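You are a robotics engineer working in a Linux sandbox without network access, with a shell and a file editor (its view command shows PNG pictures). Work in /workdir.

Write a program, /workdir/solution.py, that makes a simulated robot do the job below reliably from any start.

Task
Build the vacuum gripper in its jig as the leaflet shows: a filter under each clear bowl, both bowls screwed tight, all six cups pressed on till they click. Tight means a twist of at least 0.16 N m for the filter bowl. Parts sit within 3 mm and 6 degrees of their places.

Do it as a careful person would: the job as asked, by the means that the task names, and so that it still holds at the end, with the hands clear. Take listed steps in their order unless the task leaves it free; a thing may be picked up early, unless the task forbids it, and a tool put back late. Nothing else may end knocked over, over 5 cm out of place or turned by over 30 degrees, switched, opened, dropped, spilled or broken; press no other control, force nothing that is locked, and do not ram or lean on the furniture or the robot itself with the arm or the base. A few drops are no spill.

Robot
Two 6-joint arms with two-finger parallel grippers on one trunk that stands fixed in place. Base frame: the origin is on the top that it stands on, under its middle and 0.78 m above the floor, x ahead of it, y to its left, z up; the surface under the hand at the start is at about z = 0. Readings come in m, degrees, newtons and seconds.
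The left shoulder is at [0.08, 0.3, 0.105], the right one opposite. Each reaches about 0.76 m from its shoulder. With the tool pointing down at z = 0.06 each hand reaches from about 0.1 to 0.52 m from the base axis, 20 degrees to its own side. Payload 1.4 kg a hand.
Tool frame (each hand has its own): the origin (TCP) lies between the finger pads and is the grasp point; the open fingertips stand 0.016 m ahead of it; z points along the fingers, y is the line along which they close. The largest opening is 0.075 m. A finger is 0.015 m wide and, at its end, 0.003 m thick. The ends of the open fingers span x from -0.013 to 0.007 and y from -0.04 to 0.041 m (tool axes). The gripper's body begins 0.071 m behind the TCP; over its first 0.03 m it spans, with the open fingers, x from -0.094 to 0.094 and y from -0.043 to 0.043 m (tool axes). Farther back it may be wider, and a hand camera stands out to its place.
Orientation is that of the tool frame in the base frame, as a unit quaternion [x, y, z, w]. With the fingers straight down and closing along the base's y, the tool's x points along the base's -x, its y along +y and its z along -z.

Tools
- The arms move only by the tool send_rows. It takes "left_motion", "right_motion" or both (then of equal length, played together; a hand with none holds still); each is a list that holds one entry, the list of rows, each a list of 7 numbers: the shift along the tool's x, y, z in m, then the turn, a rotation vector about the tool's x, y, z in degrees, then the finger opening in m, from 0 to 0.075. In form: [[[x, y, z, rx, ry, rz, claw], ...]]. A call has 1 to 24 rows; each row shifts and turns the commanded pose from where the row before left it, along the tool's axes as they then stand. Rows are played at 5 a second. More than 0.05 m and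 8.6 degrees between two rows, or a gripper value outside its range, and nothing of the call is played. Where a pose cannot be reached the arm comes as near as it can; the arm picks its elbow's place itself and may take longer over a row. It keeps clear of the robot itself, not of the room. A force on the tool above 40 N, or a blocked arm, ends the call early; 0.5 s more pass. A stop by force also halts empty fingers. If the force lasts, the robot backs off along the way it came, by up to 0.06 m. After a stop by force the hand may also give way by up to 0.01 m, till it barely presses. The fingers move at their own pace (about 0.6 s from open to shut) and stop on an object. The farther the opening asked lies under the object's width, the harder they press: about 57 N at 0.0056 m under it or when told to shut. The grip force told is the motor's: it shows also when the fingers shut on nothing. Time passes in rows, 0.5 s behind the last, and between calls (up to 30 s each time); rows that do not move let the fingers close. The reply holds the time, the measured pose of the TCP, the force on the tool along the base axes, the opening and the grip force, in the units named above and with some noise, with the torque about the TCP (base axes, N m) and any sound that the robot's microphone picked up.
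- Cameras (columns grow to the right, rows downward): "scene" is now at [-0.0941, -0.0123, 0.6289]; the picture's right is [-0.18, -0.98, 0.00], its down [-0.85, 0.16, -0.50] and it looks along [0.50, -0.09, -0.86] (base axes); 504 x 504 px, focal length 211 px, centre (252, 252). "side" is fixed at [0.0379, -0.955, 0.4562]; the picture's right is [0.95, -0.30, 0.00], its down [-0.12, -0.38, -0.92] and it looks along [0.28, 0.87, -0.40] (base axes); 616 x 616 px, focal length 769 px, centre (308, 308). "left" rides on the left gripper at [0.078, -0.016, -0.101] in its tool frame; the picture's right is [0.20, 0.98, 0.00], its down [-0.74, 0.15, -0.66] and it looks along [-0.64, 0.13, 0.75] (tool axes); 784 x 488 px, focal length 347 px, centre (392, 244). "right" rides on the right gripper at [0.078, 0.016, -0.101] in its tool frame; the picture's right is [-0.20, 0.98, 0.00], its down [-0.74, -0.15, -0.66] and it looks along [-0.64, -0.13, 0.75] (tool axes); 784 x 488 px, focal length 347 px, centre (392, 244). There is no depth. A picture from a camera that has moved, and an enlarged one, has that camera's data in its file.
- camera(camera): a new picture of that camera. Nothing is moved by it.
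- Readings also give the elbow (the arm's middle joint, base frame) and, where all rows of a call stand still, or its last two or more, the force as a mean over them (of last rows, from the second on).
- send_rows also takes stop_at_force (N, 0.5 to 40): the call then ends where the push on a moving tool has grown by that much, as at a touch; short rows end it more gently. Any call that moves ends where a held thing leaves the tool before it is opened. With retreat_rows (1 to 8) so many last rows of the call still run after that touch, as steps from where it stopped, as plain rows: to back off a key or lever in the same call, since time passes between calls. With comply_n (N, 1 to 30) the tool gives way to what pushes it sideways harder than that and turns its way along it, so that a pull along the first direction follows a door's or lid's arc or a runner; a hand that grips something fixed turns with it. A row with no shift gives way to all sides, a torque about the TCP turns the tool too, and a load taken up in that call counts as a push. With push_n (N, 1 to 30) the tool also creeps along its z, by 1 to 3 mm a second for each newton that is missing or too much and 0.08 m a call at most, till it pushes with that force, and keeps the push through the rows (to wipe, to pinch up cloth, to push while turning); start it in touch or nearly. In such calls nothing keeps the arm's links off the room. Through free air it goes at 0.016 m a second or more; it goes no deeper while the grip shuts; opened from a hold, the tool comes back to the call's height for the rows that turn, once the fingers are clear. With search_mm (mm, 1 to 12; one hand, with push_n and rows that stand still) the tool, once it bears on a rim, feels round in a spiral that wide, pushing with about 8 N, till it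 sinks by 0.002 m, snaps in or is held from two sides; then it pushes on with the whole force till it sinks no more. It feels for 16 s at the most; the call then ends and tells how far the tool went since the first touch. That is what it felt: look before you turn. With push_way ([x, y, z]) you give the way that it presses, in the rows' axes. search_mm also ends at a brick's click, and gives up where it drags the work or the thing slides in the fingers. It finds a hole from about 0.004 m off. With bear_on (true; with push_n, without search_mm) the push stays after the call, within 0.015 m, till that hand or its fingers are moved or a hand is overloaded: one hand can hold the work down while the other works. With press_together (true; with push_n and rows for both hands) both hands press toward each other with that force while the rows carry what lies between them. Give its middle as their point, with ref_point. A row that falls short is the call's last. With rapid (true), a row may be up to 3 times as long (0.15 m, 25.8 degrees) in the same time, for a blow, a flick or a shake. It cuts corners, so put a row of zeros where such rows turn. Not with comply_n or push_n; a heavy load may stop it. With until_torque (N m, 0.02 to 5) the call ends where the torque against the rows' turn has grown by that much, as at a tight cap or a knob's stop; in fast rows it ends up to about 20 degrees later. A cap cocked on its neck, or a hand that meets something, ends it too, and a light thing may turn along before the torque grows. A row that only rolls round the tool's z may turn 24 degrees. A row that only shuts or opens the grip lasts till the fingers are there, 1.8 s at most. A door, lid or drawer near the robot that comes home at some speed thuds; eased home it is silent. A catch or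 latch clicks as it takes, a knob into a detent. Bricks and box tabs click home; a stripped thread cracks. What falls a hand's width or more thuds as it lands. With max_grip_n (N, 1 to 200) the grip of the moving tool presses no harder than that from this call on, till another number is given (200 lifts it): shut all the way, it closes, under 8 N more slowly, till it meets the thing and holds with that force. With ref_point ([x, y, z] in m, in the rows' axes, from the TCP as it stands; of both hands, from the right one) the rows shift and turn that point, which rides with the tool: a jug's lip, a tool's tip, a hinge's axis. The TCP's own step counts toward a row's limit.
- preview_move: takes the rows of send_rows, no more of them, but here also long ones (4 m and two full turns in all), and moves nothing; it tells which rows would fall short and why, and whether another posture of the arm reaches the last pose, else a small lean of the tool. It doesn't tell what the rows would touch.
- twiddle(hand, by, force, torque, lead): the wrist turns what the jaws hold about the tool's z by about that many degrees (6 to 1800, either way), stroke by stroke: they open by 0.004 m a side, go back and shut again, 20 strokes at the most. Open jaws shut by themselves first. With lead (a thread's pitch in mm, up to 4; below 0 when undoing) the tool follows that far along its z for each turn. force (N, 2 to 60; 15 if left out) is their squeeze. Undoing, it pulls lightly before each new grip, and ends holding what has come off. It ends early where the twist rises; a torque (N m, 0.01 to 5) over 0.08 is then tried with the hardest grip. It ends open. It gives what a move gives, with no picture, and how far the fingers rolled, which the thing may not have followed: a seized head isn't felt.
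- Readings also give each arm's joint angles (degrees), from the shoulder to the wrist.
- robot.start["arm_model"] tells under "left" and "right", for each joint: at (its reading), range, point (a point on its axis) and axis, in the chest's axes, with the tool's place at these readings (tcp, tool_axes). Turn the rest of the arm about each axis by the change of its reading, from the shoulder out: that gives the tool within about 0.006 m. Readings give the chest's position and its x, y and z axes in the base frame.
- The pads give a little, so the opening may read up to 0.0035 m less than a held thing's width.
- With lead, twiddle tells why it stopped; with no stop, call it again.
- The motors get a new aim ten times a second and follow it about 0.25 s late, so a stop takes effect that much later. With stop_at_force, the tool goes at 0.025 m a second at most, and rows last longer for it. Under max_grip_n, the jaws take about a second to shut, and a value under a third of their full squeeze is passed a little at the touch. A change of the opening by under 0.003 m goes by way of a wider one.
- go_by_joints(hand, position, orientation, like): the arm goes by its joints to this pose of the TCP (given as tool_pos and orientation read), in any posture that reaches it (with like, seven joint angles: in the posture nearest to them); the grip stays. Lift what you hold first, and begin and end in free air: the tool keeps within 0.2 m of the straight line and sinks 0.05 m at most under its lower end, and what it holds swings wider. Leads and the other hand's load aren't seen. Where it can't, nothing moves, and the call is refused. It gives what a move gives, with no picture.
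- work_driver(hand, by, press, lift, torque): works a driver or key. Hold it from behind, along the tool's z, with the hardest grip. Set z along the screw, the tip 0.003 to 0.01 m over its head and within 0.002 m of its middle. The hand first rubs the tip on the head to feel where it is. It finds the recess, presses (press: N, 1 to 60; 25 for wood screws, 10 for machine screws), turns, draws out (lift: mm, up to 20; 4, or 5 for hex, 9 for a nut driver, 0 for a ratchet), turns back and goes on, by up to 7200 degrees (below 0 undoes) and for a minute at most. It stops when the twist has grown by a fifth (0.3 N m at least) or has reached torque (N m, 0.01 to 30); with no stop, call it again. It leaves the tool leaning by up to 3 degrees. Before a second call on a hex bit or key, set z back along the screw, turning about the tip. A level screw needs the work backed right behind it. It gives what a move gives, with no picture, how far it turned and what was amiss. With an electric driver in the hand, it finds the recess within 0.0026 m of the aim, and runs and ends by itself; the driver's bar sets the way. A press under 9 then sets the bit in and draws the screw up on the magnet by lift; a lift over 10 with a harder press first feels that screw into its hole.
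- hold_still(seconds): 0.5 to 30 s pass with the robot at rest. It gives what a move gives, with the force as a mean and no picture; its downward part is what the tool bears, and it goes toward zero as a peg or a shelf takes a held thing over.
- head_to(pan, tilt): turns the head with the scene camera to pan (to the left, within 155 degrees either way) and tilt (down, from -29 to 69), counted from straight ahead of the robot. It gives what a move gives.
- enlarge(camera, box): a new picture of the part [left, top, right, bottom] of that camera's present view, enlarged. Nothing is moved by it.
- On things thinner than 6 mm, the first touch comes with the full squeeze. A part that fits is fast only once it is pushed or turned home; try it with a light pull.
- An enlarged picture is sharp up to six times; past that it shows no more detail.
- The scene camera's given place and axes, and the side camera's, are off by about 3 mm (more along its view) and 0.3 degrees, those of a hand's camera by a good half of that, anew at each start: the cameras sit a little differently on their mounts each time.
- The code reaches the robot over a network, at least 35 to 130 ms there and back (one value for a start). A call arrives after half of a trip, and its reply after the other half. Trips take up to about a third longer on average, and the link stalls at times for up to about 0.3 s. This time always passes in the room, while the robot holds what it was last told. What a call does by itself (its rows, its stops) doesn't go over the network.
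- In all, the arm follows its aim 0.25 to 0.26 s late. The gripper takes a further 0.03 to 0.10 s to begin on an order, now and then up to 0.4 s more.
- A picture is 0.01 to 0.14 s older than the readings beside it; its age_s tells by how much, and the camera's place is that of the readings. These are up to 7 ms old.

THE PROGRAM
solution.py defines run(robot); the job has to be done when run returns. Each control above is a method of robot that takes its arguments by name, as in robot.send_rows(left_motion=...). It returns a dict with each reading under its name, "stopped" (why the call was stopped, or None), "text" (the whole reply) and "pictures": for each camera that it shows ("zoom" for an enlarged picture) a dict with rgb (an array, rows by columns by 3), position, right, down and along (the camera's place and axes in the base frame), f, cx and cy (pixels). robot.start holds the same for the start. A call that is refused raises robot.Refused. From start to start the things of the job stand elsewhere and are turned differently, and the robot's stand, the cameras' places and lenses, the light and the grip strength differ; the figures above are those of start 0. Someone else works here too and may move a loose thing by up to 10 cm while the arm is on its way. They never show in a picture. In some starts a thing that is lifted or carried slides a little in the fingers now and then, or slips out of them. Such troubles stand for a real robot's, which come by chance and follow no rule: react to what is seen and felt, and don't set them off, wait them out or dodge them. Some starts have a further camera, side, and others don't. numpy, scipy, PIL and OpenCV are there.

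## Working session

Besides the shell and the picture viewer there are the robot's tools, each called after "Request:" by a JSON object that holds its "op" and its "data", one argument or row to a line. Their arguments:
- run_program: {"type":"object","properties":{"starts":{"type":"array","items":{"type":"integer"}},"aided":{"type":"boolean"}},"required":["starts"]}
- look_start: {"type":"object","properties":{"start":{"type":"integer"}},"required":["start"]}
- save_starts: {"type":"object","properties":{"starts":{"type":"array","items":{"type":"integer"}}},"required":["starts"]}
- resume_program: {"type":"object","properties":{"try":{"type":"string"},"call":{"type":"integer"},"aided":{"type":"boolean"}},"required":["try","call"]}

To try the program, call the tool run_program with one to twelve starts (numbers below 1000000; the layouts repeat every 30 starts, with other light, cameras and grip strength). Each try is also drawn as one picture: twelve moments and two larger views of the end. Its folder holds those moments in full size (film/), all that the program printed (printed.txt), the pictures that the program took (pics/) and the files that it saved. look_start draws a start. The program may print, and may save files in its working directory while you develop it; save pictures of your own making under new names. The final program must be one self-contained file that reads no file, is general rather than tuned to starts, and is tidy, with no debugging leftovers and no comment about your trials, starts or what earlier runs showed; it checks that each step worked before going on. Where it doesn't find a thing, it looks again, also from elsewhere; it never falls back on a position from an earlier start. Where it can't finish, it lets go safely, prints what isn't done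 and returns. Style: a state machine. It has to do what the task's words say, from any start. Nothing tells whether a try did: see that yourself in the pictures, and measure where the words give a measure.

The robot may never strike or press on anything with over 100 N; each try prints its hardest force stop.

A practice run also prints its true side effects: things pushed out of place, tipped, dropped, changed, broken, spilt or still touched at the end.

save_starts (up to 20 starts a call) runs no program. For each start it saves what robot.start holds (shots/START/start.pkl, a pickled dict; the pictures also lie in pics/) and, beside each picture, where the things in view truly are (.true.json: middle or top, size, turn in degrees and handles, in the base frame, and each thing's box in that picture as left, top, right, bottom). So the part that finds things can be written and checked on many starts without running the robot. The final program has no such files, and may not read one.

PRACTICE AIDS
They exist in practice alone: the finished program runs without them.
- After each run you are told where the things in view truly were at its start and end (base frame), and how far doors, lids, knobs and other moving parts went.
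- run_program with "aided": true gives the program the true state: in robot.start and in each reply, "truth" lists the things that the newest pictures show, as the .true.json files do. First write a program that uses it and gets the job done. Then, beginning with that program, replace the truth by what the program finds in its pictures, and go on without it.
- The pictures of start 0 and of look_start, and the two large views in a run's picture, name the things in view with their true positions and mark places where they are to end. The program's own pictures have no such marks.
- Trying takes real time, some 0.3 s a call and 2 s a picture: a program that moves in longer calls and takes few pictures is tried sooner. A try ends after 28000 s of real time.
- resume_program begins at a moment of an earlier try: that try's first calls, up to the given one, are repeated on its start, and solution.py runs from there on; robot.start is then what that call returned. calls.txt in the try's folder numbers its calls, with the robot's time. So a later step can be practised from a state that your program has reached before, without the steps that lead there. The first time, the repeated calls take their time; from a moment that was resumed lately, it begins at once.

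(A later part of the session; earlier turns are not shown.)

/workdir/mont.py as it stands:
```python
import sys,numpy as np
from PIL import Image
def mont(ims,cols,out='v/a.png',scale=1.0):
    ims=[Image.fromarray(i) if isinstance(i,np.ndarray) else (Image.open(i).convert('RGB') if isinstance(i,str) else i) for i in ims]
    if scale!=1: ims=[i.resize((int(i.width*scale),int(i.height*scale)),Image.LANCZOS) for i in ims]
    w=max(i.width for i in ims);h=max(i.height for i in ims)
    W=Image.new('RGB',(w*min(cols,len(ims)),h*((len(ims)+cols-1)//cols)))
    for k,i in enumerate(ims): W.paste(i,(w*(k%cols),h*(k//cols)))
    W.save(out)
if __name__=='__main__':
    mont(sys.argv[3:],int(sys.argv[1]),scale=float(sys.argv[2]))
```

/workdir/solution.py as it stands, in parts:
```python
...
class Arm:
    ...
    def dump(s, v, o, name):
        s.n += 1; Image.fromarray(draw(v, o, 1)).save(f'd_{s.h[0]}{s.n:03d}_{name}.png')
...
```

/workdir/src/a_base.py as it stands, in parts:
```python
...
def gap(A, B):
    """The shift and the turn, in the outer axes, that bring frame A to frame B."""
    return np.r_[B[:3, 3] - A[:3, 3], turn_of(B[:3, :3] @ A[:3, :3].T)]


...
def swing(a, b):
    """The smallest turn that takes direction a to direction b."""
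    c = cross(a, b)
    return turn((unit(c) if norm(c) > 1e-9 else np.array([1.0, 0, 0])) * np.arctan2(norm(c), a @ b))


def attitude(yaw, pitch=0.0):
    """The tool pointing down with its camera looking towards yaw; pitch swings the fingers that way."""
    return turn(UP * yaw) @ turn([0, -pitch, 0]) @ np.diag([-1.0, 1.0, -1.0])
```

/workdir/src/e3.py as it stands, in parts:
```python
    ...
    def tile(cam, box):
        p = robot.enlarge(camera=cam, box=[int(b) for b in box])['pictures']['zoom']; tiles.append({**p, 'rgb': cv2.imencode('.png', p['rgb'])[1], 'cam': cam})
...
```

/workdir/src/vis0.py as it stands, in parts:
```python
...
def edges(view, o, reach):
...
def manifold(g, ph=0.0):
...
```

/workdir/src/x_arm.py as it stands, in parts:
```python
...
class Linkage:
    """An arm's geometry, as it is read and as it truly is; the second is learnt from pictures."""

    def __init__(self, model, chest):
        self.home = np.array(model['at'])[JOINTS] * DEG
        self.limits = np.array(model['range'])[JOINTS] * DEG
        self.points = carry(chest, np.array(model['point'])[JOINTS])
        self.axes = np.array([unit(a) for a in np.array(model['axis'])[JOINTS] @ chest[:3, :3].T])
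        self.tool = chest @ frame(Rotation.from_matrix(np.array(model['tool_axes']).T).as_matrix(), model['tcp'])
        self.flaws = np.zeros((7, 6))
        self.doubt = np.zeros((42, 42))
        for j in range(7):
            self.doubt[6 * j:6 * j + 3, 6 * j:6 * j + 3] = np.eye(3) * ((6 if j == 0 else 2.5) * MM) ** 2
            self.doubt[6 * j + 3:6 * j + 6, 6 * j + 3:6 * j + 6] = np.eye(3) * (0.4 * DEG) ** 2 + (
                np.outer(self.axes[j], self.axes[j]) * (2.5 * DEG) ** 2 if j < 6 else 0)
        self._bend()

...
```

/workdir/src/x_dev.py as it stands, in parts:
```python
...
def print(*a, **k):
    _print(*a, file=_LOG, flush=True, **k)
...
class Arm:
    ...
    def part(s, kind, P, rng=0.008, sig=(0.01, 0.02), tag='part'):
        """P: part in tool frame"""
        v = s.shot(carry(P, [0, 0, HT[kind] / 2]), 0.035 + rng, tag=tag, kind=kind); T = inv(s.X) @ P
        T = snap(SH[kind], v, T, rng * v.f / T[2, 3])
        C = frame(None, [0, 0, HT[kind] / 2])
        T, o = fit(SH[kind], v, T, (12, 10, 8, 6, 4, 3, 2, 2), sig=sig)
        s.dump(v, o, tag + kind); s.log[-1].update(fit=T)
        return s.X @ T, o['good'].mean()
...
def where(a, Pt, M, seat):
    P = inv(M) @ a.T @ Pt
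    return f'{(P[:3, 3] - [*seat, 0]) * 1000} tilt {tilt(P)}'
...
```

View /workdir/v/a.png

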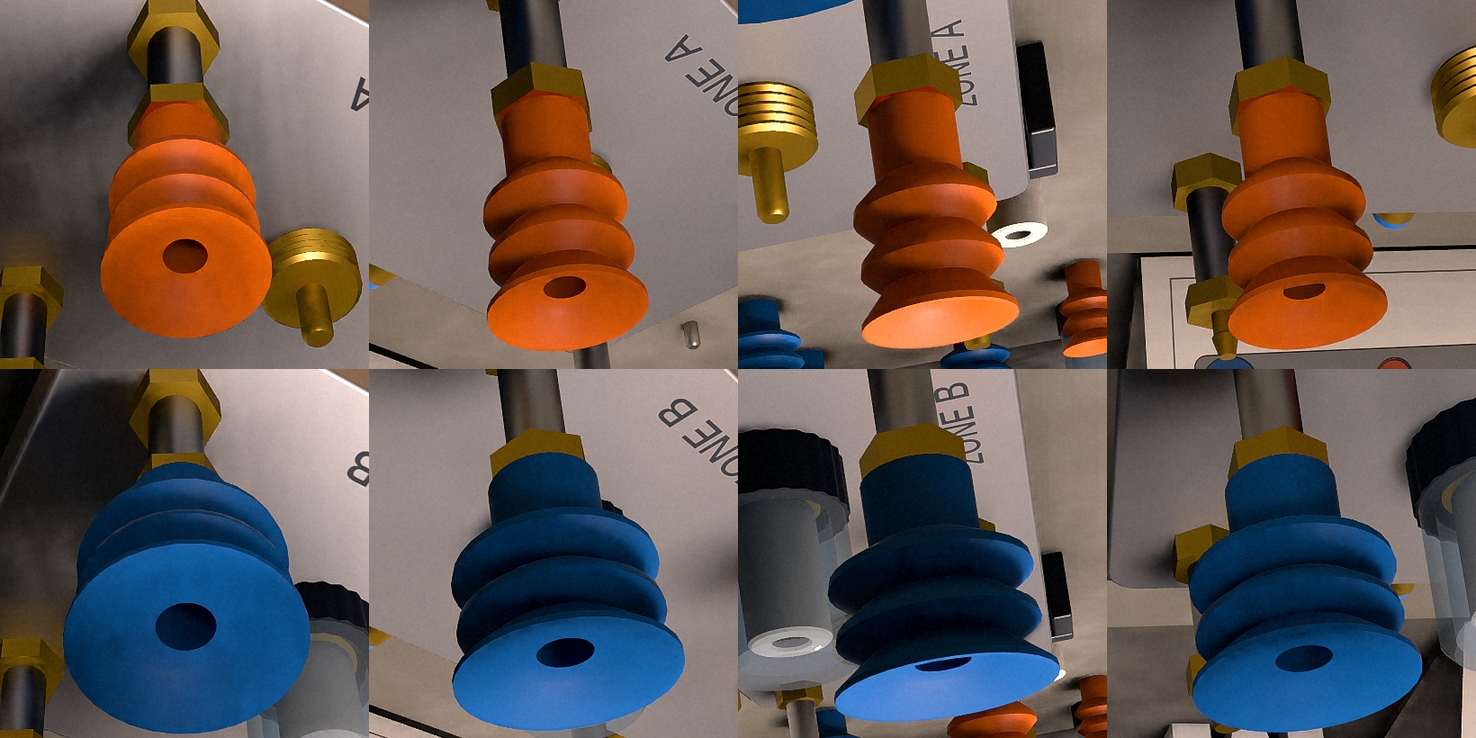

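```bash
mkdir -p /workdir/s && cd /workdir && cat > s/a_geo.py <<'E'
"""Builds the vacuum gripper in its jig: two filters, two bowls screwed tight, six cups clicked on.

The head camera finds the manifold and the loose parts. Each arm learns its true geometry from its own
camera's views of the manifold. Every part is measured before it is gripped and again in the fingers,
and every step is checked by sight, sound or feel. The state machine is the class Job, at the end.
"""
import heapq
from dataclasses import dataclass

import cv2
import numpy as np
from scipy.spatial.transform import Rotation

MM = 0.001
DEG = np.pi / 180
UP = np.array([0.0, 0.0, 1.0])
RANDOM = np.random.default_rng(0)


# ---------------------------------------------------------------- frames (all of these work on stacks too)

def turn(v):
    v = np.asarray(v, float)
    return Rotation.from_rotvec(v.reshape(-1, 3)).as_matrix().reshape(v.shape[:-1] + (3, 3))


def turn_of(R):
    return Rotation.from_matrix(R.reshape(-1, 3, 3)).as_rotvec().reshape(R.shape[:-1])


def frame(R=np.eye(3), p=(0, 0, 0)):
    T = np.zeros(np.broadcast_shapes(np.shape(R)[:-2], np.shape(p)[:-1]) + (4, 4))
    T[..., :3, :3], T[..., :3, 3], T[..., 3, 3] = R, p, 1
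    return T


def inv(T):
    R = T[..., :3, :3].swapaxes(-1, -2)
    return frame(R, -(R @ T[..., :3, 3:])[..., 0])


def carry(T, points):
    points = np.asarray(points)
    return points @ T[..., :3, :3].swapaxes(-1, -2) + (T[..., :3, 3] if points.ndim == 1 else T[..., None, :3, 3])


def shifted(T, d):
    return frame(T[..., :3, :3], T[..., :3, 3] + d)


def gap(A, B):
    """The shift and the turn, in the outer axes, that bring frame A to frame B."""
    return np.concatenate([B[..., :3, 3] - A[..., :3, 3], turn_of(B[..., :3, :3] @ A[..., :3, :3].swapaxes(-1, -2))], -1)


def norm(v):
    return np.linalg.norm(v, axis=-1)


def unit(v):
    return v / np.maximum(norm(v), 1e-12)[..., None]


def cross(a, b):
    return a[..., [1, 2, 0]] * b[..., [2, 0, 1]] - a[..., [2, 0, 1]] * b[..., [1, 2, 0]]


def angle(a, b):
    return np.arctan2(norm(cross(a, b)), (a * b).sum(-1))


def swing(a, b):
    """The smallest turn that takes direction a to direction b."""
    return turn(unit(cross(a, b + [1e-9, 0, 0])) * angle(a, b)[..., None])


def direction(heading, rise):
    heading, rise = np.broadcast_arrays(heading, rise)
    return np.stack([np.cos(heading) * np.cos(rise), np.sin(heading) * np.cos(rise), np.sin(rise)], -1)


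def attitude(yaw, pitch):
    """The tool pointing down with its camera looking towards yaw; pitch swings the fingers that way."""
    x, z = -direction(yaw, pitch), direction(yaw, np.subtract(pitch, np.pi / 2))
    return np.stack([x, cross(z, x), z], -1)


def grid(*ranges):
    return np.stack(np.meshgrid(*ranges, indexing='ij'), -1).reshape(-1, len(ranges))
E
cat > s/c_link.py <<'E'


# ---------------------------------------------------------------- the arm's geometry

JOINTS = [0, 1, 3, 4, 5, 6]


class Linkage:
    """An arm's geometry, as it is read and as it truly is; the second is learnt from pictures."""

    def __init__(self, model, chest):
        self.home = np.array(model['at'])[JOINTS] * DEG
        self.limits = np.array(model['range'])[JOINTS] * DEG
        self.points = carry(chest, np.array(model['point'])[JOINTS])
        self.axes = unit(np.array(model['axis'])[JOINTS] @ chest[:3, :3].T)
        self.tool = chest @ frame(turn(turn_of(np.array(model['tool_axes']).T)), model['tcp'])
        self.pivots = np.vstack([self.points, self.tool[:3, 3]])
        self.twists = np.zeros((6, 4, 4))
        self.twists[:, :3, :3] = cross(np.eye(3), self.axes[:, None])
        self.twists[:, :3, 3] = cross(self.points, self.axes)
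        self.flaws = np.zeros((7, 6))
        self.bends = np.tile(np.eye(4), (7, 1, 1))
        self.doubt = np.diag(np.tile([2.5 * MM] * 3 + [0.4 * DEG] * 3, 7) ** 2)
        self.doubt[:3, :3] = np.eye(3) * (6 * MM) ** 2
        for j, axis in enumerate(self.axes):
            self.doubt[6 * j + 3:6 * j + 6, 6 * j + 3:6 * j + 6] += np.outer(axis, axis) * (2.5 * DEG) ** 2

    def links(self, q, true=True):
        """How each link has moved from where the model puts it."""
        T, links = np.eye(4), np.empty(q.shape[:-1] + (7, 4, 4))
        for j in range(7):
            links[..., j, :, :] = T = T @ self.bends[j] if true else T
            if j < 6:
                a, twist = (q[..., j] - self.home[j])[..., None, None], self.twists[j]
                T = T @ (np.eye(4) + np.sin(a) * twist + (1 - np.cos(a)) * (twist @ twist))
        return links

    def pose(self, q, true=True):
        return self.links(q, true)[..., 6, :, :] @ self.tool

    def places(self, links):
        return (links[..., :3, :3] @ self.pivots[..., None])[..., 0] + links[..., :3, 3]

    def jacobian(self, q, true=True):
        links = self.links(q, true)
        axes, places = (links[..., :6, :3, :3] @ self.axes[..., None])[..., 0], self.places(links)
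        J = np.concatenate([cross(axes, places[..., 6:, :] - places[..., :6, :]), axes], -1).swapaxes(-1, -2)
        return links[..., 6, :, :] @ self.tool, J

    def solve(self, goals, seed=None, spare=3 * DEG):
        """Joint angles for each goal, and whether they reach it with that much travel to spare."""
        shape, goals = goals.shape[:-2], goals.reshape(-1, 4, 4)
        q = np.broadcast_to(self.home if seed is None else seed, shape + (6,)).reshape(-1, 6).copy()
        if seed is None:
            bearing = goals[:, :2, 3] - self.points[0, :2]
            q[:, 0] = np.arctan2(bearing[:, 1], bearing[:, 0])
        weight = np.array([1, 1, 1, 0.2, 0.2, 0.2])
        left, busy = np.full(len(q), np.inf), np.arange(len(q))
        for step in range(30):
            T, J = self.jacobian(q[busy])
            miss, J = gap(T, goals[busy]) * weight, J * weight[:, None]
            going = (norm(miss) > 2e-5) & ((step < 6) | (norm(miss) < 0.9 * left[busy]))
            left[busy] = norm(miss)
            busy, miss, J = busy[going], miss[going], J[going]
            if not len(busy):
                break
            dq = (J.swapaxes(1, 2) @ np.linalg.solve(J @ J.swapaxes(1, 2) + 1e-5 * np.eye(6), miss[..., None]))[..., 0]
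            dq *= np.minimum(1, 0.5 / np.abs(dq).max(1))[:, None]
            q[busy] = np.clip(q[busy] + dq, self.limits[:, 0] + spare, self.limits[:, 1] - spare)
        return q.reshape(shape + (6,)), (left < 1e-4).reshape(shape)

    def learn(self, q, seen, noise):
        """One Kalman step from a measured tool pose; noise is its 6 x 6 covariance."""
        before = self.flaws.ravel().copy()
        for _ in range(3):
            links = self.links(q)
            places = self.places(links)
            H = np.zeros((6, 42))
            for j, R in enumerate(links[:, :3, :3]):
                H[:3, 6 * j:6 * j + 3] = H[3:, 6 * j + 3:6 * j + 6] = R
                H[:3, 6 * j + 3:6 * j + 6] = cross(R.T, places[6] - places[j]).T
            gain = self.doubt @ H.T @ np.linalg.inv(H @ self.doubt @ H.T + noise)
            miss = gap(links[6] @ self.tool, seen) + H @ (self.flaws.ravel() - before)
            self.flaws = (before + gain @ miss).reshape(7, 6)
            R = turn(self.flaws[:, 3:])
            self.bends = frame(R, self.pivots - (R @ self.pivots[..., None])[..., 0] + self.flaws[:, :3])
        self.doubt = self.doubt - gain @ H @ self.doubt
E
cat > /tmp/t.py <<'E'
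import pickle,time
for f in('a_geo','c_link'): exec(open(f'/workdir/s/{f}.py').read())
np.set_printoptions(precision=3,suppress=True)
st=pickle.load(open('/workdir/shots/0/start.pkl','rb'));print([k for k in st])
k=Linkage(st['arm_model']['right'],frame(p=[0,0,.105]))
print(attitude(0.,0.).round(2).tolist(), np.abs(attitude(.3,.2)-turn(UP*.3)@turn([0,-.2,0])@np.diag([-1.,1,-1])).max())
g=grid(np.linspace(.2,.5,6),np.linspace(-.5,.1,6),np.arange(0,360,20)*DEG,np.arange(-40,60,10)*DEG)
G=frame(attitude(g[:,2],g[:,3]),np.c_[g[:,:2],np.full(len(g),.03)])
t=time.time();q,ok=k.solve(G);print(len(G),ok.sum(),time.time()-t,np.abs(gap(k.pose(q[ok]),G[ok])).max())
ok2=ok.copy()
for i in range(4): ok2[~ok2]=k.solve(G[~ok2],RANDOM.uniform(k.limits[:,0],k.limits[:,1],((~ok2).sum(),6))*.5+k.home*.5)[1]
print(ok2.sum())
t=time.time();r=k.solve(G[ok][5],q[ok][5]+.01);print(r,time.time()-t)
cam=np.array([-.09,0,.63])
for q0 in ([-90,45,80,60,90,0],[-115,35,100,40,90,0],[-125,35,100,40,90,0],[-110,45,100,20,90,0],[-100,-70,150,-20,90,0]):
    q=np.array(q0)*DEG;P=k.places(k.links(q));print(q0,P[[2,3,6]].tolist().__repr__()[:0],P[2],P[3],P[6])
    S=np.vstack([np.linspace(P[i],P[i+1],8) for i in range(6)]);t=cam[2]/(cam[2]-S[:,2]);sh=cam[:2]+(S[:,:2]-cam[:2])*t[:,None]
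    m=sh[:,1]>-.72;print('   shadow max x',(sh[m,0]+.045*t[m]).max())
E
python /tmp/t.py
```

```text
['stopped', 'text', 'time_s', 'left_tool_pos', 'left_orientation', 'left_wrist_force', 'left_moment', 'left_gripper_width', 'left_gripper_force', 'left_joint angles', 'left_elbow', 'right_tool_pos', 'right_orientation', 'right_wrist_force', 'right_moment', 'right_gripper_width', 'right_gripper_force', 'right_joint angles', 'right_elbow', 'chest position', 'chest axes', 'head pan, tilt', 'pictures', 'arm_model']
[[-1.0, -0.0, 0.0], [-0.0, 1.0, 0.0], [-0.0, 0.0, -1.0]] 1.1102230246251565e-16
6480 3272 0.12189292907714844 8.121118932841885e-05
3275
(array([-0.913, -0.036,  2.228,  0.842,  1.433, -0.906]), array(True)) 0.0006809234619140625
[-90, 45, 80, 60, 90, 0]  [ 0.06  -0.507  0.292] [ 0.06  -0.742  0.2  ] [ 0.06  -0.677 -0.035]
   shadow max x 0.20374040651284514
[-115, 35, 100, 40, 90, 0]  [-0.012 -0.455  0.321] [-0.104 -0.651  0.19 ] [-0.094 -0.63  -0.053]
   shadow max x 0.14952190271930504
[-125, 35, 100, 40, 90, 0]  [-0.038 -0.44   0.321] [-0.162 -0.617  0.19 ] [-0.149 -0.598 -0.053]
   shadow max x 0.13029288253475052
[-110, 45, 100, 20, 90, 0]  [-0.011 -0.494  0.292] [-0.076 -0.673  0.125] [-0.082 -0.691 -0.118]
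   shadow max x 0.13936833590643105
[-100, -70, 150, -20, 90, 0]  [ 0.1   -0.075  0.195] [ 0.059 -0.303  0.297] [ 0.02  -0.529  0.379]
   shadow max x 0.319779200896295
```

```bash
cd /workdir && cat > s/b_see.py <<'E'


# ---------------------------------------------------------------- the kit, as round or six-sided pieces

class Piece:
    """An upright frustum, given in mm. One with no height is a hole's mouth, seen only from the way it faces."""

    def __init__(self, stuff, z0, r0, z1, r1, xy=(0, 0), sides=36, faces=0):
        self.stuff, self.faces = stuff, faces
        self.xy, self.z = np.array(xy) * MM, (z0 * MM, z1 * MM)
        ring = direction(np.arange(sides) * 2 * np.pi / sides, 0.0)
        self.corners = (np.vstack([ring * r0 + UP * z0, ring * r1 + UP * z1]) + [*xy, 0]) * MM


def cup_pieces(colour, neck, waist, fold, lip, hole, dish):
    pieces = [Piece(colour + ':neck', 0, neck, 11.6, neck), Piece(colour + ':lip', 28.4, waist, 33.3, lip),
              Piece(colour + ':rim', 33.3, lip, 34, lip), Piece('hole', dish, hole, dish, hole, faces=1),
              Piece('hole', 0, hole, 0, hole, faces=-1)]
    for name, z, below in ((':low', 15.8, neck), (':high', 24.2, waist)):
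        pieces += [Piece(colour + name, z - 4.2, below, z - 0.4, fold), Piece(colour + name, z - 0.4, fold, z + 0.4, fold),
                   Piece(colour + name, z + 0.4, fold, z + 4.2, waist)]
    return pieces


@dataclass(eq=False)
class Kind:
    """A sort of loose part. Its frame has the origin in its foot and z along its axis. Heights of seats are over the table."""
    name: str
    colour: str
    pieces: list
    radius: float
    height: float
    hold: float
    lean: float
    seats: list
    seated: float
    mouth: float

    @property
    def middle(self):
        return UP * self.height / 2


FILTER = Kind('filter', 'white', [Piece('white:side', 0, 9, 28, 9), Piece('hole', 28, 4.2, 28, 4.2, faces=1), Piece('hole', 0, 4.2, 0, 4.2, faces=-1)],
              0.009, 0.028, 0.016, 0.0, [(0, 54), (0, -54)], 0.0485, 0.062)
BOWL = Kind('bowl', 'clear', [Piece('black', 0, 16.3, 11.4, 16.3), Piece('clear', 11.4, 15.45, 40.8, 15.45), Piece('clear', 40.8, 15.45, 44, 12.8)],
            0.0163, 0.044, 0.027, 0.0, [(0, 54), (0, -54)], 0.039, 0.077)
SMALL = Kind('small cup', 'red', cup_pieces('red', 7, 8, 11.5, 12.5, 3, 30), 0.0125, 0.034, 0.022, 3 * DEG,
             [(36, 0), (-36, 0)], 0.073, 0.083)
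LARGE = Kind('large cup', 'blue', cup_pieces('blue', 9, 10.5, 16.5, 18, 4.3, 30), 0.018, 0.034, 0.022, 4.5 * DEG,
             [(36, 108), (36, -108), (-36, 108), (-36, -108)], 0.073, 0.083)
KINDS = [FILTER, BOWL, SMALL, LARGE]
BOARD, PLATE = (0.13, 0.4, 0.009), (0.055, 0.13, 0.0391)


def manifold_pieces():
    pieces = []
    for kind, neck, barb, tip in ((SMALL, 2.4, 3, 1.7), (LARGE, 3.7, 4.2, 2.95)):
        for xy in kind.seats:
            pieces += [Piece('brass', 39.1, 8.5, 45, 8.5, xy, 6), Piece('steel', 45, 5.4, 68, 5.4, xy), Piece('brass', 68, 8.5, 73, 8.5, xy, 6),
                       Piece('brass', 73, neck, 78, neck, xy), Piece('brass', 78, barb, 83, tip, xy)]
    for xy in FILTER.seats:
        pieces += [Piece('brass', 39.1, 11.25, 48.4, 11.25, xy), Piece('brass', 48.4, 3.4, 62, 3.4, xy)]
    return pieces


MANIFOLD = manifold_pieces()


# ---------------------------------------------------------------- laying models on pictures

def tint(rgb, colour):
    """How surely pixels have that colour, from 0 to 1; None for a colour that has no hue."""
    r, g, b = rgb[..., 0], rgb[..., 1], rgb[..., 2]
    if colour == 'brass':
        return np.clip((g - b) / (g + b + 20) * 2.2 - 0.3, 0, 1) * np.clip((g / (r + 1) - 0.48) * 10, 0, 1)
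    if colour == 'blue':
        return np.clip((b - r) / (b + r + 20) * 4 - 0.6, 0, 1)
    if colour == 'red':
        return np.clip((r - g) / (r + g + 20) * 6 - 0.7, 0, 1)
    return None


def sample(image, uv):
    flat = uv.reshape(-1, uv.shape[-2], 2).astype(np.float32)
    return cv2.remap(image, flat, None, cv2.INTER_LINEAR, borderMode=cv2.BORDER_REPLICATE).reshape(uv.shape[:-1] + image.shape[2:])


class View:
    """A picture and the pose of its camera."""

    def __init__(self, picture, pose=None):
        self.rgb = cv2.GaussianBlur(np.asarray(picture['rgb'])[..., :3].astype(np.float32), (0, 0), 0.8)
        axes = np.array([picture['right'], picture['down'], picture['along']], float).T
        self.pose = frame(turn(turn_of(axes)), picture['position']) if pose is None else pose
        self.f, self.centre = float(picture['f']), np.array([picture['cx'], picture['cy']]) - 0.5
        self.size = np.array(self.rgb.shape[1::-1])

    def pixels(self, points):
        """Points in the camera's frame, on the picture."""
        return self.centre + self.f * points[..., :2] / np.maximum(points[..., 2:], 0.005)

    def project(self, points):
        return self.pixels(carry(inv(self.pose), points))

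    def shows(self, uv, border=0):
        return ((uv > border) & (uv < self.size - 1 - border)).all(-1)

    def cover(self, pieces, pose, mask):
        """Paints the pieces into the mask."""
        for piece in pieces:
            points = carry(inv(self.pose) @ pose, piece.corners)
            if points[:, 2].min() > 0.02:
                cv2.fillConvexPoly(mask, cv2.convexHull(np.round(self.pixels(points)).astype(np.int32)), 1)


@dataclass
class Outline:
    """Points on a model's visible edges: in its own frame with their tangents, and on the picture with their normals."""
    points: np.ndarray
    tangents: np.ndarray
    uv: np.ndarray
    normals: np.ndarray
    colours: np.ndarray


def outline(pieces, view, T, spacing=3.0):
    """The outline of a model that stands at T in the camera's frame."""
    eye = inv(T)[:3, 3]
    order = sorted(pieces, key=lambda p: (-round(float(norm(p.xy - eye[:2])), 5), abs(p.faces), -max(p.z[0] - eye[2], eye[2] - p.z[1], 0)))
    canvas = np.full(view.size[::-1], len(order), np.uint8)
    found = [(np.zeros((0, 3)), np.zeros((0, 3)), np.zeros((0, 2)), np.zeros(0, int))]
    for i, piece in enumerate(order):
        corners = carry(T, piece.corners)
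        if corners[:, 2].min() < 0.02 or (piece.faces and piece.faces * unit(eye - UP * piece.z[0])[2] < 0.45):
            continue
        uv = view.pixels(corners)
        a = cv2.convexHull(uv.astype(np.float32), returnPoints=False)[:, 0]
        b = np.roll(a, -1)
        cv2.fillConvexPoly(canvas, np.round(uv[a] * 16).astype(np.int32), i, shift=4)
        sides, run = uv[b] - uv[a], np.r_[0, np.cumsum(norm(uv[b] - uv[a]))]
        steps = np.arange(spacing / 2, run[-1], spacing)
        k = np.searchsorted(run, steps) - 1
        along = (piece.corners[b] - piece.corners[a])[k]
        points = piece.corners[a[k]] + along * ((steps - run[k]) / np.diff(run)[k])[:, None]
        found.append((points, unit(along), unit(sides[k, ::-1] * [1, -1]), np.full(len(k), i)))
    points, tangents, normals, owner = (np.concatenate(column) for column in zip(*found))
    uv = view.pixels(carry(T, points))

    def beside(distance):
        at = np.clip(np.round(uv + distance * normals), 0, view.size - 1).astype(int)
        return canvas[at[:, 1], at[:, 0]]

    stuff = np.array([piece.stuff for piece in order] + [''])
    colour = np.array([name.split(':')[0] for name in stuff])
    keep = view.shows(uv, 5) & (stuff[beside(-1.2)] == stuff[owner]) & (stuff[beside(1.8)] != stuff[owner]) & (stuff[beside(3)] != stuff[owner])
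    keep &= (beside(1.8) < owner) | (beside(1.8) == len(order))
    colours = np.where(colour[beside(2.5)] == colour[owner], 'fold', colour[owner])
    return Outline(points[keep], tangents[keep], uv[keep], normals[keep], colours[keep])


def nearest_edges(view, line, reach, colour):
    """How far out along each normal the picture's edge lies, and how sure that is."""
    steps = np.arange(-reach - 3, reach + 3.01, 0.5)
    across = line.uv[:, None] + steps[:, None] * line.normals[:, None]
    aside = (line.normals[:, ::-1] * [-1, 1])[:, None]
    profile = sum(sample(view.rgb, across + side * aside) for side in (-1, 0, 1)) / 3
    light = np.log(profile + 25)
    slope = norm(light[:, 7:-5] - light[:, 5:-7])
    steps = steps[6:-6]
    worth = slope / (slope + 0.06) * np.exp(-0.5 * (steps / (1.2 * reach)) ** 2)
    worth[:, 1:-1] *= (slope[:, 1:-1] >= slope[:, :-2]) & (slope[:, 1:-1] > slope[:, 2:])
    worth[:, [0, -1]] = 0
    if colour:
        hue = tint(profile, colour)
        worth *= np.clip(hue[:, 2:-10] - hue[:, 10:-2], 0, 1) * (line.colours == colour)[:, None]
    i, k = np.arange(len(worth)), np.clip(worth.argmax(1), 1, len(steps) - 2)
    a, b, c = slope[i, k - 1], slope[i, k], slope[i, k + 1]
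    return steps[k] + 0.25 * np.clip((a - c) / np.minimum(a - 2 * b + c, -1e-9), -1, 1), worth[i, k] * (worth[i, k] > 0.12)


def fit(pieces, view, pose, slack, reaches=(4, 3, 2, 2), colour=None, pivot=np.zeros(3)):
    """Pulls a model's pose on to the picture's edges. slack is how far it may shift along and turn about
    the base axes. Returns the pose, and which of the outline's points lie on an edge."""
    first, hits = pose, np.zeros(1, bool)
    for reach in reaches:
        line = outline(pieces, view, inv(view.pose) @ pose)
        if len(line.uv) < 20:
            break
        offsets, weights = nearest_edges(view, line, reach, colour)
        goals = (line.uv * line.normals).sum(1) + offsets
        for step in range(4):
            points, centre = carry(pose, line.points), carry(pose, pivot)
            seen = carry(inv(view.pose), points)
            miss = goals - (view.pixels(seen) * line.normals).sum(1)
            pull = view.f / seen[:, 2:] * np.c_[line.normals, -(line.normals * seen[:, :2]).sum(1) / seen[:, 2]] @ view.pose[:3, :3].T
            J = np.c_[pull, cross(points - centre, pull)]
            scale = max(0.6, reach * 0.5 * 0.7 ** step)
            W, prior = weights / (1 + (miss / scale) ** 2), (2 * scale / np.asarray(slack)) ** 2
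            back = np.r_[carry(first, pivot) - centre, gap(pose, first)[3:]]
            move = np.linalg.solve(J.T @ (J * W[:, None]) + np.diag(prior), J.T @ (W * miss) + prior * back)
            pose = frame(turn(move[3:]), centre + move[:3]) @ shifted(pose, -centre)
        hits = (weights > 0) & (np.abs(miss) < 1)
    return pose, hits
E
cat > dv.py <<'E'
import pickle,time,json,glob,os,sys
for f in sorted(glob.glob('/workdir/s/[a-y]_*.py')): exec(compile(open(f).read(),f,'exec'))
from mont import mont
from PIL import Image
np.set_printoptions(precision=2,suppress=True,linewidth=200)
def dec(p): return {**p,'rgb':cv2.imdecode(p['rgb'],-1)}
def draw(v,pieces,pose,im=None,col=None,colour=None):
    if im is None: im=(255*(v.rgb/255)**0.7).astype(np.uint8)
    o=outline(pieces,v,inv(v.pose)@pose)
    if not len(o.uv): return im
    off,w=nearest_edges(v,o,2,colour)
    for uv,g in zip(np.round(o.uv).astype(int),(w>0)&(np.abs(off)<1)): im[uv[1]:uv[1]+2,uv[0]:uv[0]+2]=col or((0,255,0) if g else (255,0,255))
    return im
def truth(s):
    T={}
    for f in glob.glob(f'/workdir/shots/{s%30}/pics/*.true.json'):
        for t in json.load(open(f))['things']: T[(t['name'],tuple(t['centre']))]=t
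    return list(T.values())
def man_at(s):
    c=[t for t in truth(s) if t['name']=='gripper leaflet'][0]['centre']
    return np.array([0.265 if c[0]<0.52 else 0.315,round((c[1]-0.205+0.02)/0.05)*0.05-0.02,0])
NAME={'large bellows cup':LARGE,'small bellows cup':SMALL,'filter bowl':BOWL,'filter':FILTER}
E
cat > /tmp/t.py <<'E'
exec(open('/workdir/dv.py').read())
from scipy.optimize import least_squares
d=pickle.load(open('runs/012_start28/log.pkl','rb'));M=frame(p=[.32,-.07,0])
items={'S':[],'L':[]}
for l in d['log']:
    if l['tag']=='cup': items[l['kind']].append((View(dec(l['pic']),l['T']@d['X']),shifted(M,[*l['seat'],.073])))
def mk(c,g):
    neck,waist,fold,lip,hole,dish,z1,z2,t,tl,zn,zw,h=g
    ps=[Piece(c+':neck',0,neck,zn,neck),Piece(c+':lip',zw,waist,h-tl,lip),Piece(c+':rim',h-tl,lip,h,lip),Piece('hole',dish,hole,dish,hole,faces=1)]
    zm=(z1+z2)/2
    for name,z,b,za,zb in((':low',z1,neck,zn,zm),(':high',z2,waist,zm,zw)):
        ps+=[Piece(c+name,za,b,z-t,fold),Piece(c+name,z-t,fold,z+t,fold),Piece(c+name,z+t,fold,zb,waist)]
    return ps
ims=[]
for k,c,g in(('S','red',[7,8,11.5,12.5,3,30]),('L','blue',[9,10.5,16.5,18,4.3,30])):
    g=np.array(g+[15.8,24.2,.4,.7,11.6,28.4,34]);its=[list(i) for i in items[k]]
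    for reach in(8,6,4,3,3,2,2,2,2):
        ps=mk(c,g);alt=[mk(c,g+np.eye(len(g))[j]*.01) for j in range(len(g))];A=[];b=[]
        for it in its:
            it[1],hits=fit(ps,it[0],it[1],[.0003]*3+[.004]*3,(reach,))
            v,P=it;T=inv(v.pose)@P;o=outline(ps,v,T);off,w=nearest_edges(v,o,reach,None)
            V=np.vstack([p.corners for p in ps]);S=carry(T,o.points)
            pull=v.f/S[:,2:]*np.c_[o.normals,-(o.normals*S[:,:2]).sum(1)/S[:,2]]@T[:3,:3]
            D=np.linalg.norm(o.points[:,None]-V[None],axis=2)+np.arange(len(V))*1e-12;n=D.argmin(1)
            J=np.array([((np.vstack([p.corners for p in a])-V)[n]*pull).sum(1)/.01 for a in alt]).T
            W=np.sqrt(w/(1+(off/max(.6,reach*.4))**2));A.append(J*W[:,None]);b.append(off*W)
        A=np.vstack(A+[np.eye(len(g))*8]);b=np.concatenate(b+[np.zeros(len(g))]);g=g+np.linalg.lstsq(A,b,rcond=None)[0]
    print(k,g,[(gap(i0[1],i[1])*[1e3,1e3,1e3,57,57,57]).round(1).tolist() for i0,i in zip(items[k],its)])
    ims+=[draw(v,mk(c,g),P)[40:450,190:600] for v,P in its]
mont(ims,4)
E
python /tmp/t.py
```

```text
S [ 6.95  8.24 11.43 12.49  3.25 29.69 15.99 24.67  0.52  0.85 11.09 28.22 34.09] [[0.3, 0.0, -1.1, -0.7, 1.2, -0.0], [0.4, 0.5, 0.4, 0.4, -0.2, -0.0], [0.3, 0.0, 0.5, 0.8, -0.1, 0.0], [0.3, 0.0, -0.0, 0.2, -0.4, 0.1]]
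L [ 8.97 11.68 16.42 18.04  4.46 29.66 15.96 24.46  0.6   0.68 11.   29.38 33.96] [[0.2, 0.0, 0.3, -0.1, -0.3, 0.1], [0.2, 0.3, 0.2, 0.5, -0.3, 0.0], [-0.7, 0.5, -0.0, 0.7, -0.2, -0.0], [-0.2, -0.1, 0.6, 0.1, -0.7, 0.1]]
```

View /workdir/v/a.png

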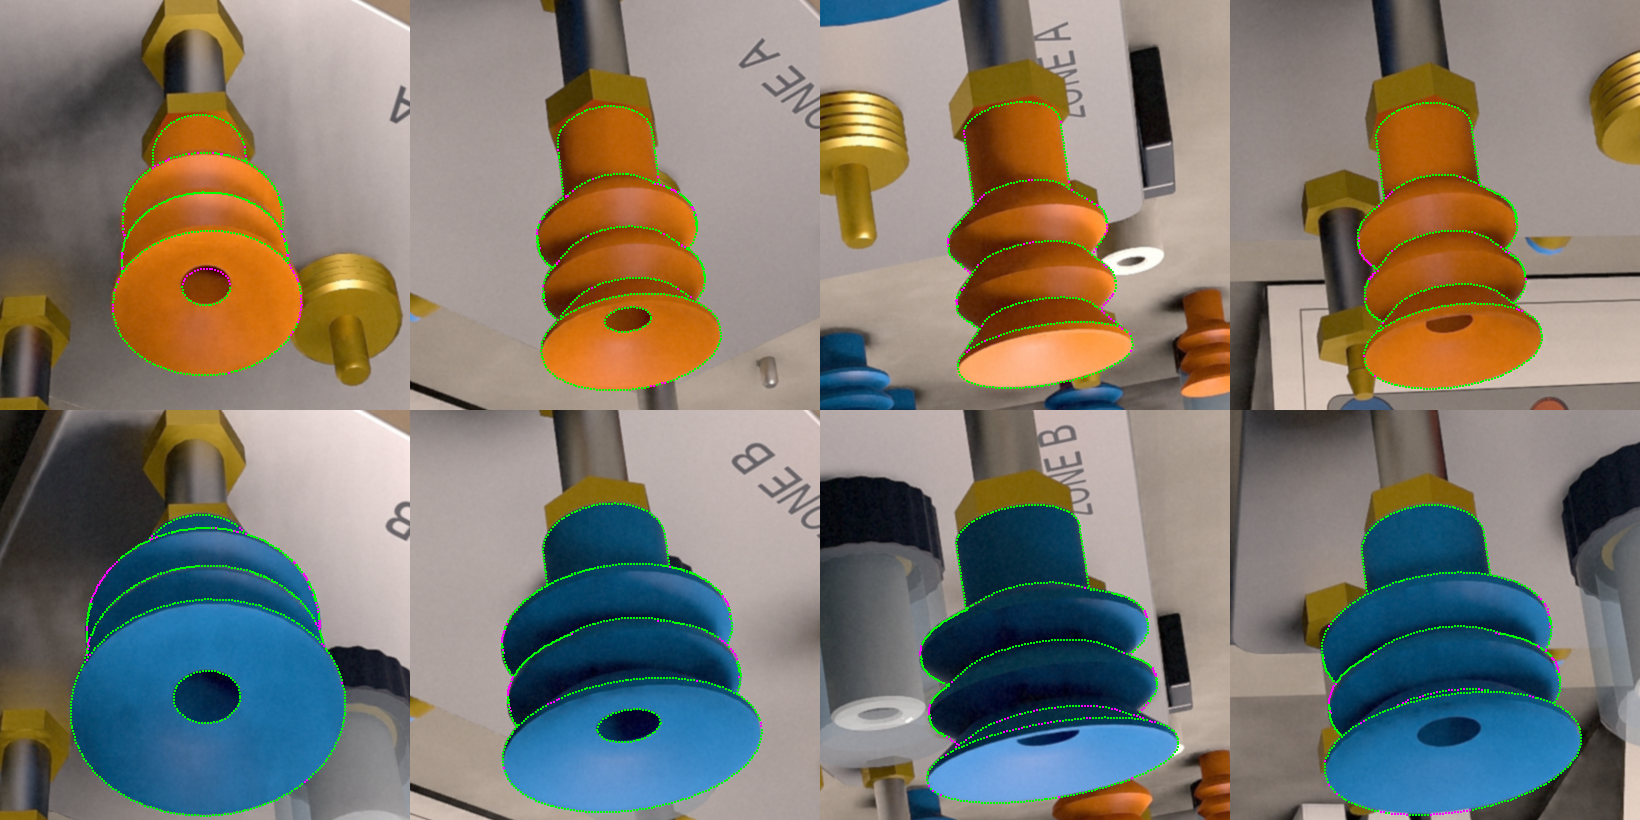

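```bash
cd /workdir && python - <<'E'
s=open('s/b_see.py').read()
a=s.index('def cup_pieces');b=s.index('@dataclass(eq=False)')
s=s[:a]+'''def cup_pieces(colour, neck, waist, fold, lip, hole):
    pieces = [Piece(colour + ':neck', 0, neck, 11.2, neck), Piece(colour + ':lip', 28.8, waist, 33.3, lip),
              Piece(colour + ':rim', 33.3, lip, 34, lip), Piece('hole', 29.6, hole, 29.6, hole, faces=1),
              Piece('hole', 0, hole, 0, hole, faces=-1)]
    for name, foot, z, top, below in ((':low', 11.2, 15.9, 20.1, neck), (':high', 20.1, 24.4, 28.8, waist)):
        pieces += [Piece(colour + name, foot, below, z - 0.5, fold), Piece(colour + name, z - 0.5, fold, z + 0.5, fold),
                   Piece(colour + name, z + 0.5, fold, top, waist)]
    return pieces


'''+s[b:]
s=s.replace("cup_pieces('red', 7, 8, 11.5, 12.5, 3, 30)","cup_pieces('red', 7, 8.2, 11.45, 12.5, 3.25)").replace("cup_pieces('blue', 9, 10.5, 16.5, 18, 4.3, 30)","cup_pieces('blue', 9, 11.7, 16.45, 18, 4.5)")
open('s/b_see.py','w').write(s)
E
cat > src/e10.py <<'E'
import pickle
def run(robot):
    st = robot.start; out = []
    for h, sg in (('left', 1), ('right', -1)):
        k = Linkage(st['arm_model'][h], frame(p=st['chest position']))
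        for q in (np.r_[st[h + '_joint angles'][0], 10, 65, 75, 90, 0], [sg * 120, 15, 65, 70, 90, 0]):
            G = k.pose(np.array(q) * DEG)
            robot.go_by_joints(hand=h, position=G[:3, 3].tolist(), orientation=Rotation.from_matrix(G[:3, :3]).as_quat().tolist())
    robot.head_to(pan=-12, tilt=55)
    p = robot.camera(camera='scene')['pictures']['scene']; out.append(p); v = View(p)
    for x, y, r in [(0.36, y, 0.2) for y in (0.3, 0.03, -0.24, -0.51)]:
        C = carry(inv(v.pose), np.array([x, y, 0.02])); c = v.pixels(C); h = max(v.f * r / C[2], 42)
        out.append(robot.enlarge(camera='scene', box=[int(a) for a in (*(c - h), *(c + h))])['pictures']['zoom'])
    pickle.dump([{**p, 'rgb': cv2.imencode('.png', p['rgb'])[1]} for p in out], open('tiles.pkl', 'wb'))
E
cat s/a_geo.py s/b_see.py s/c_link.py src/e10.py > solution.py
```

```text
(no output)
```

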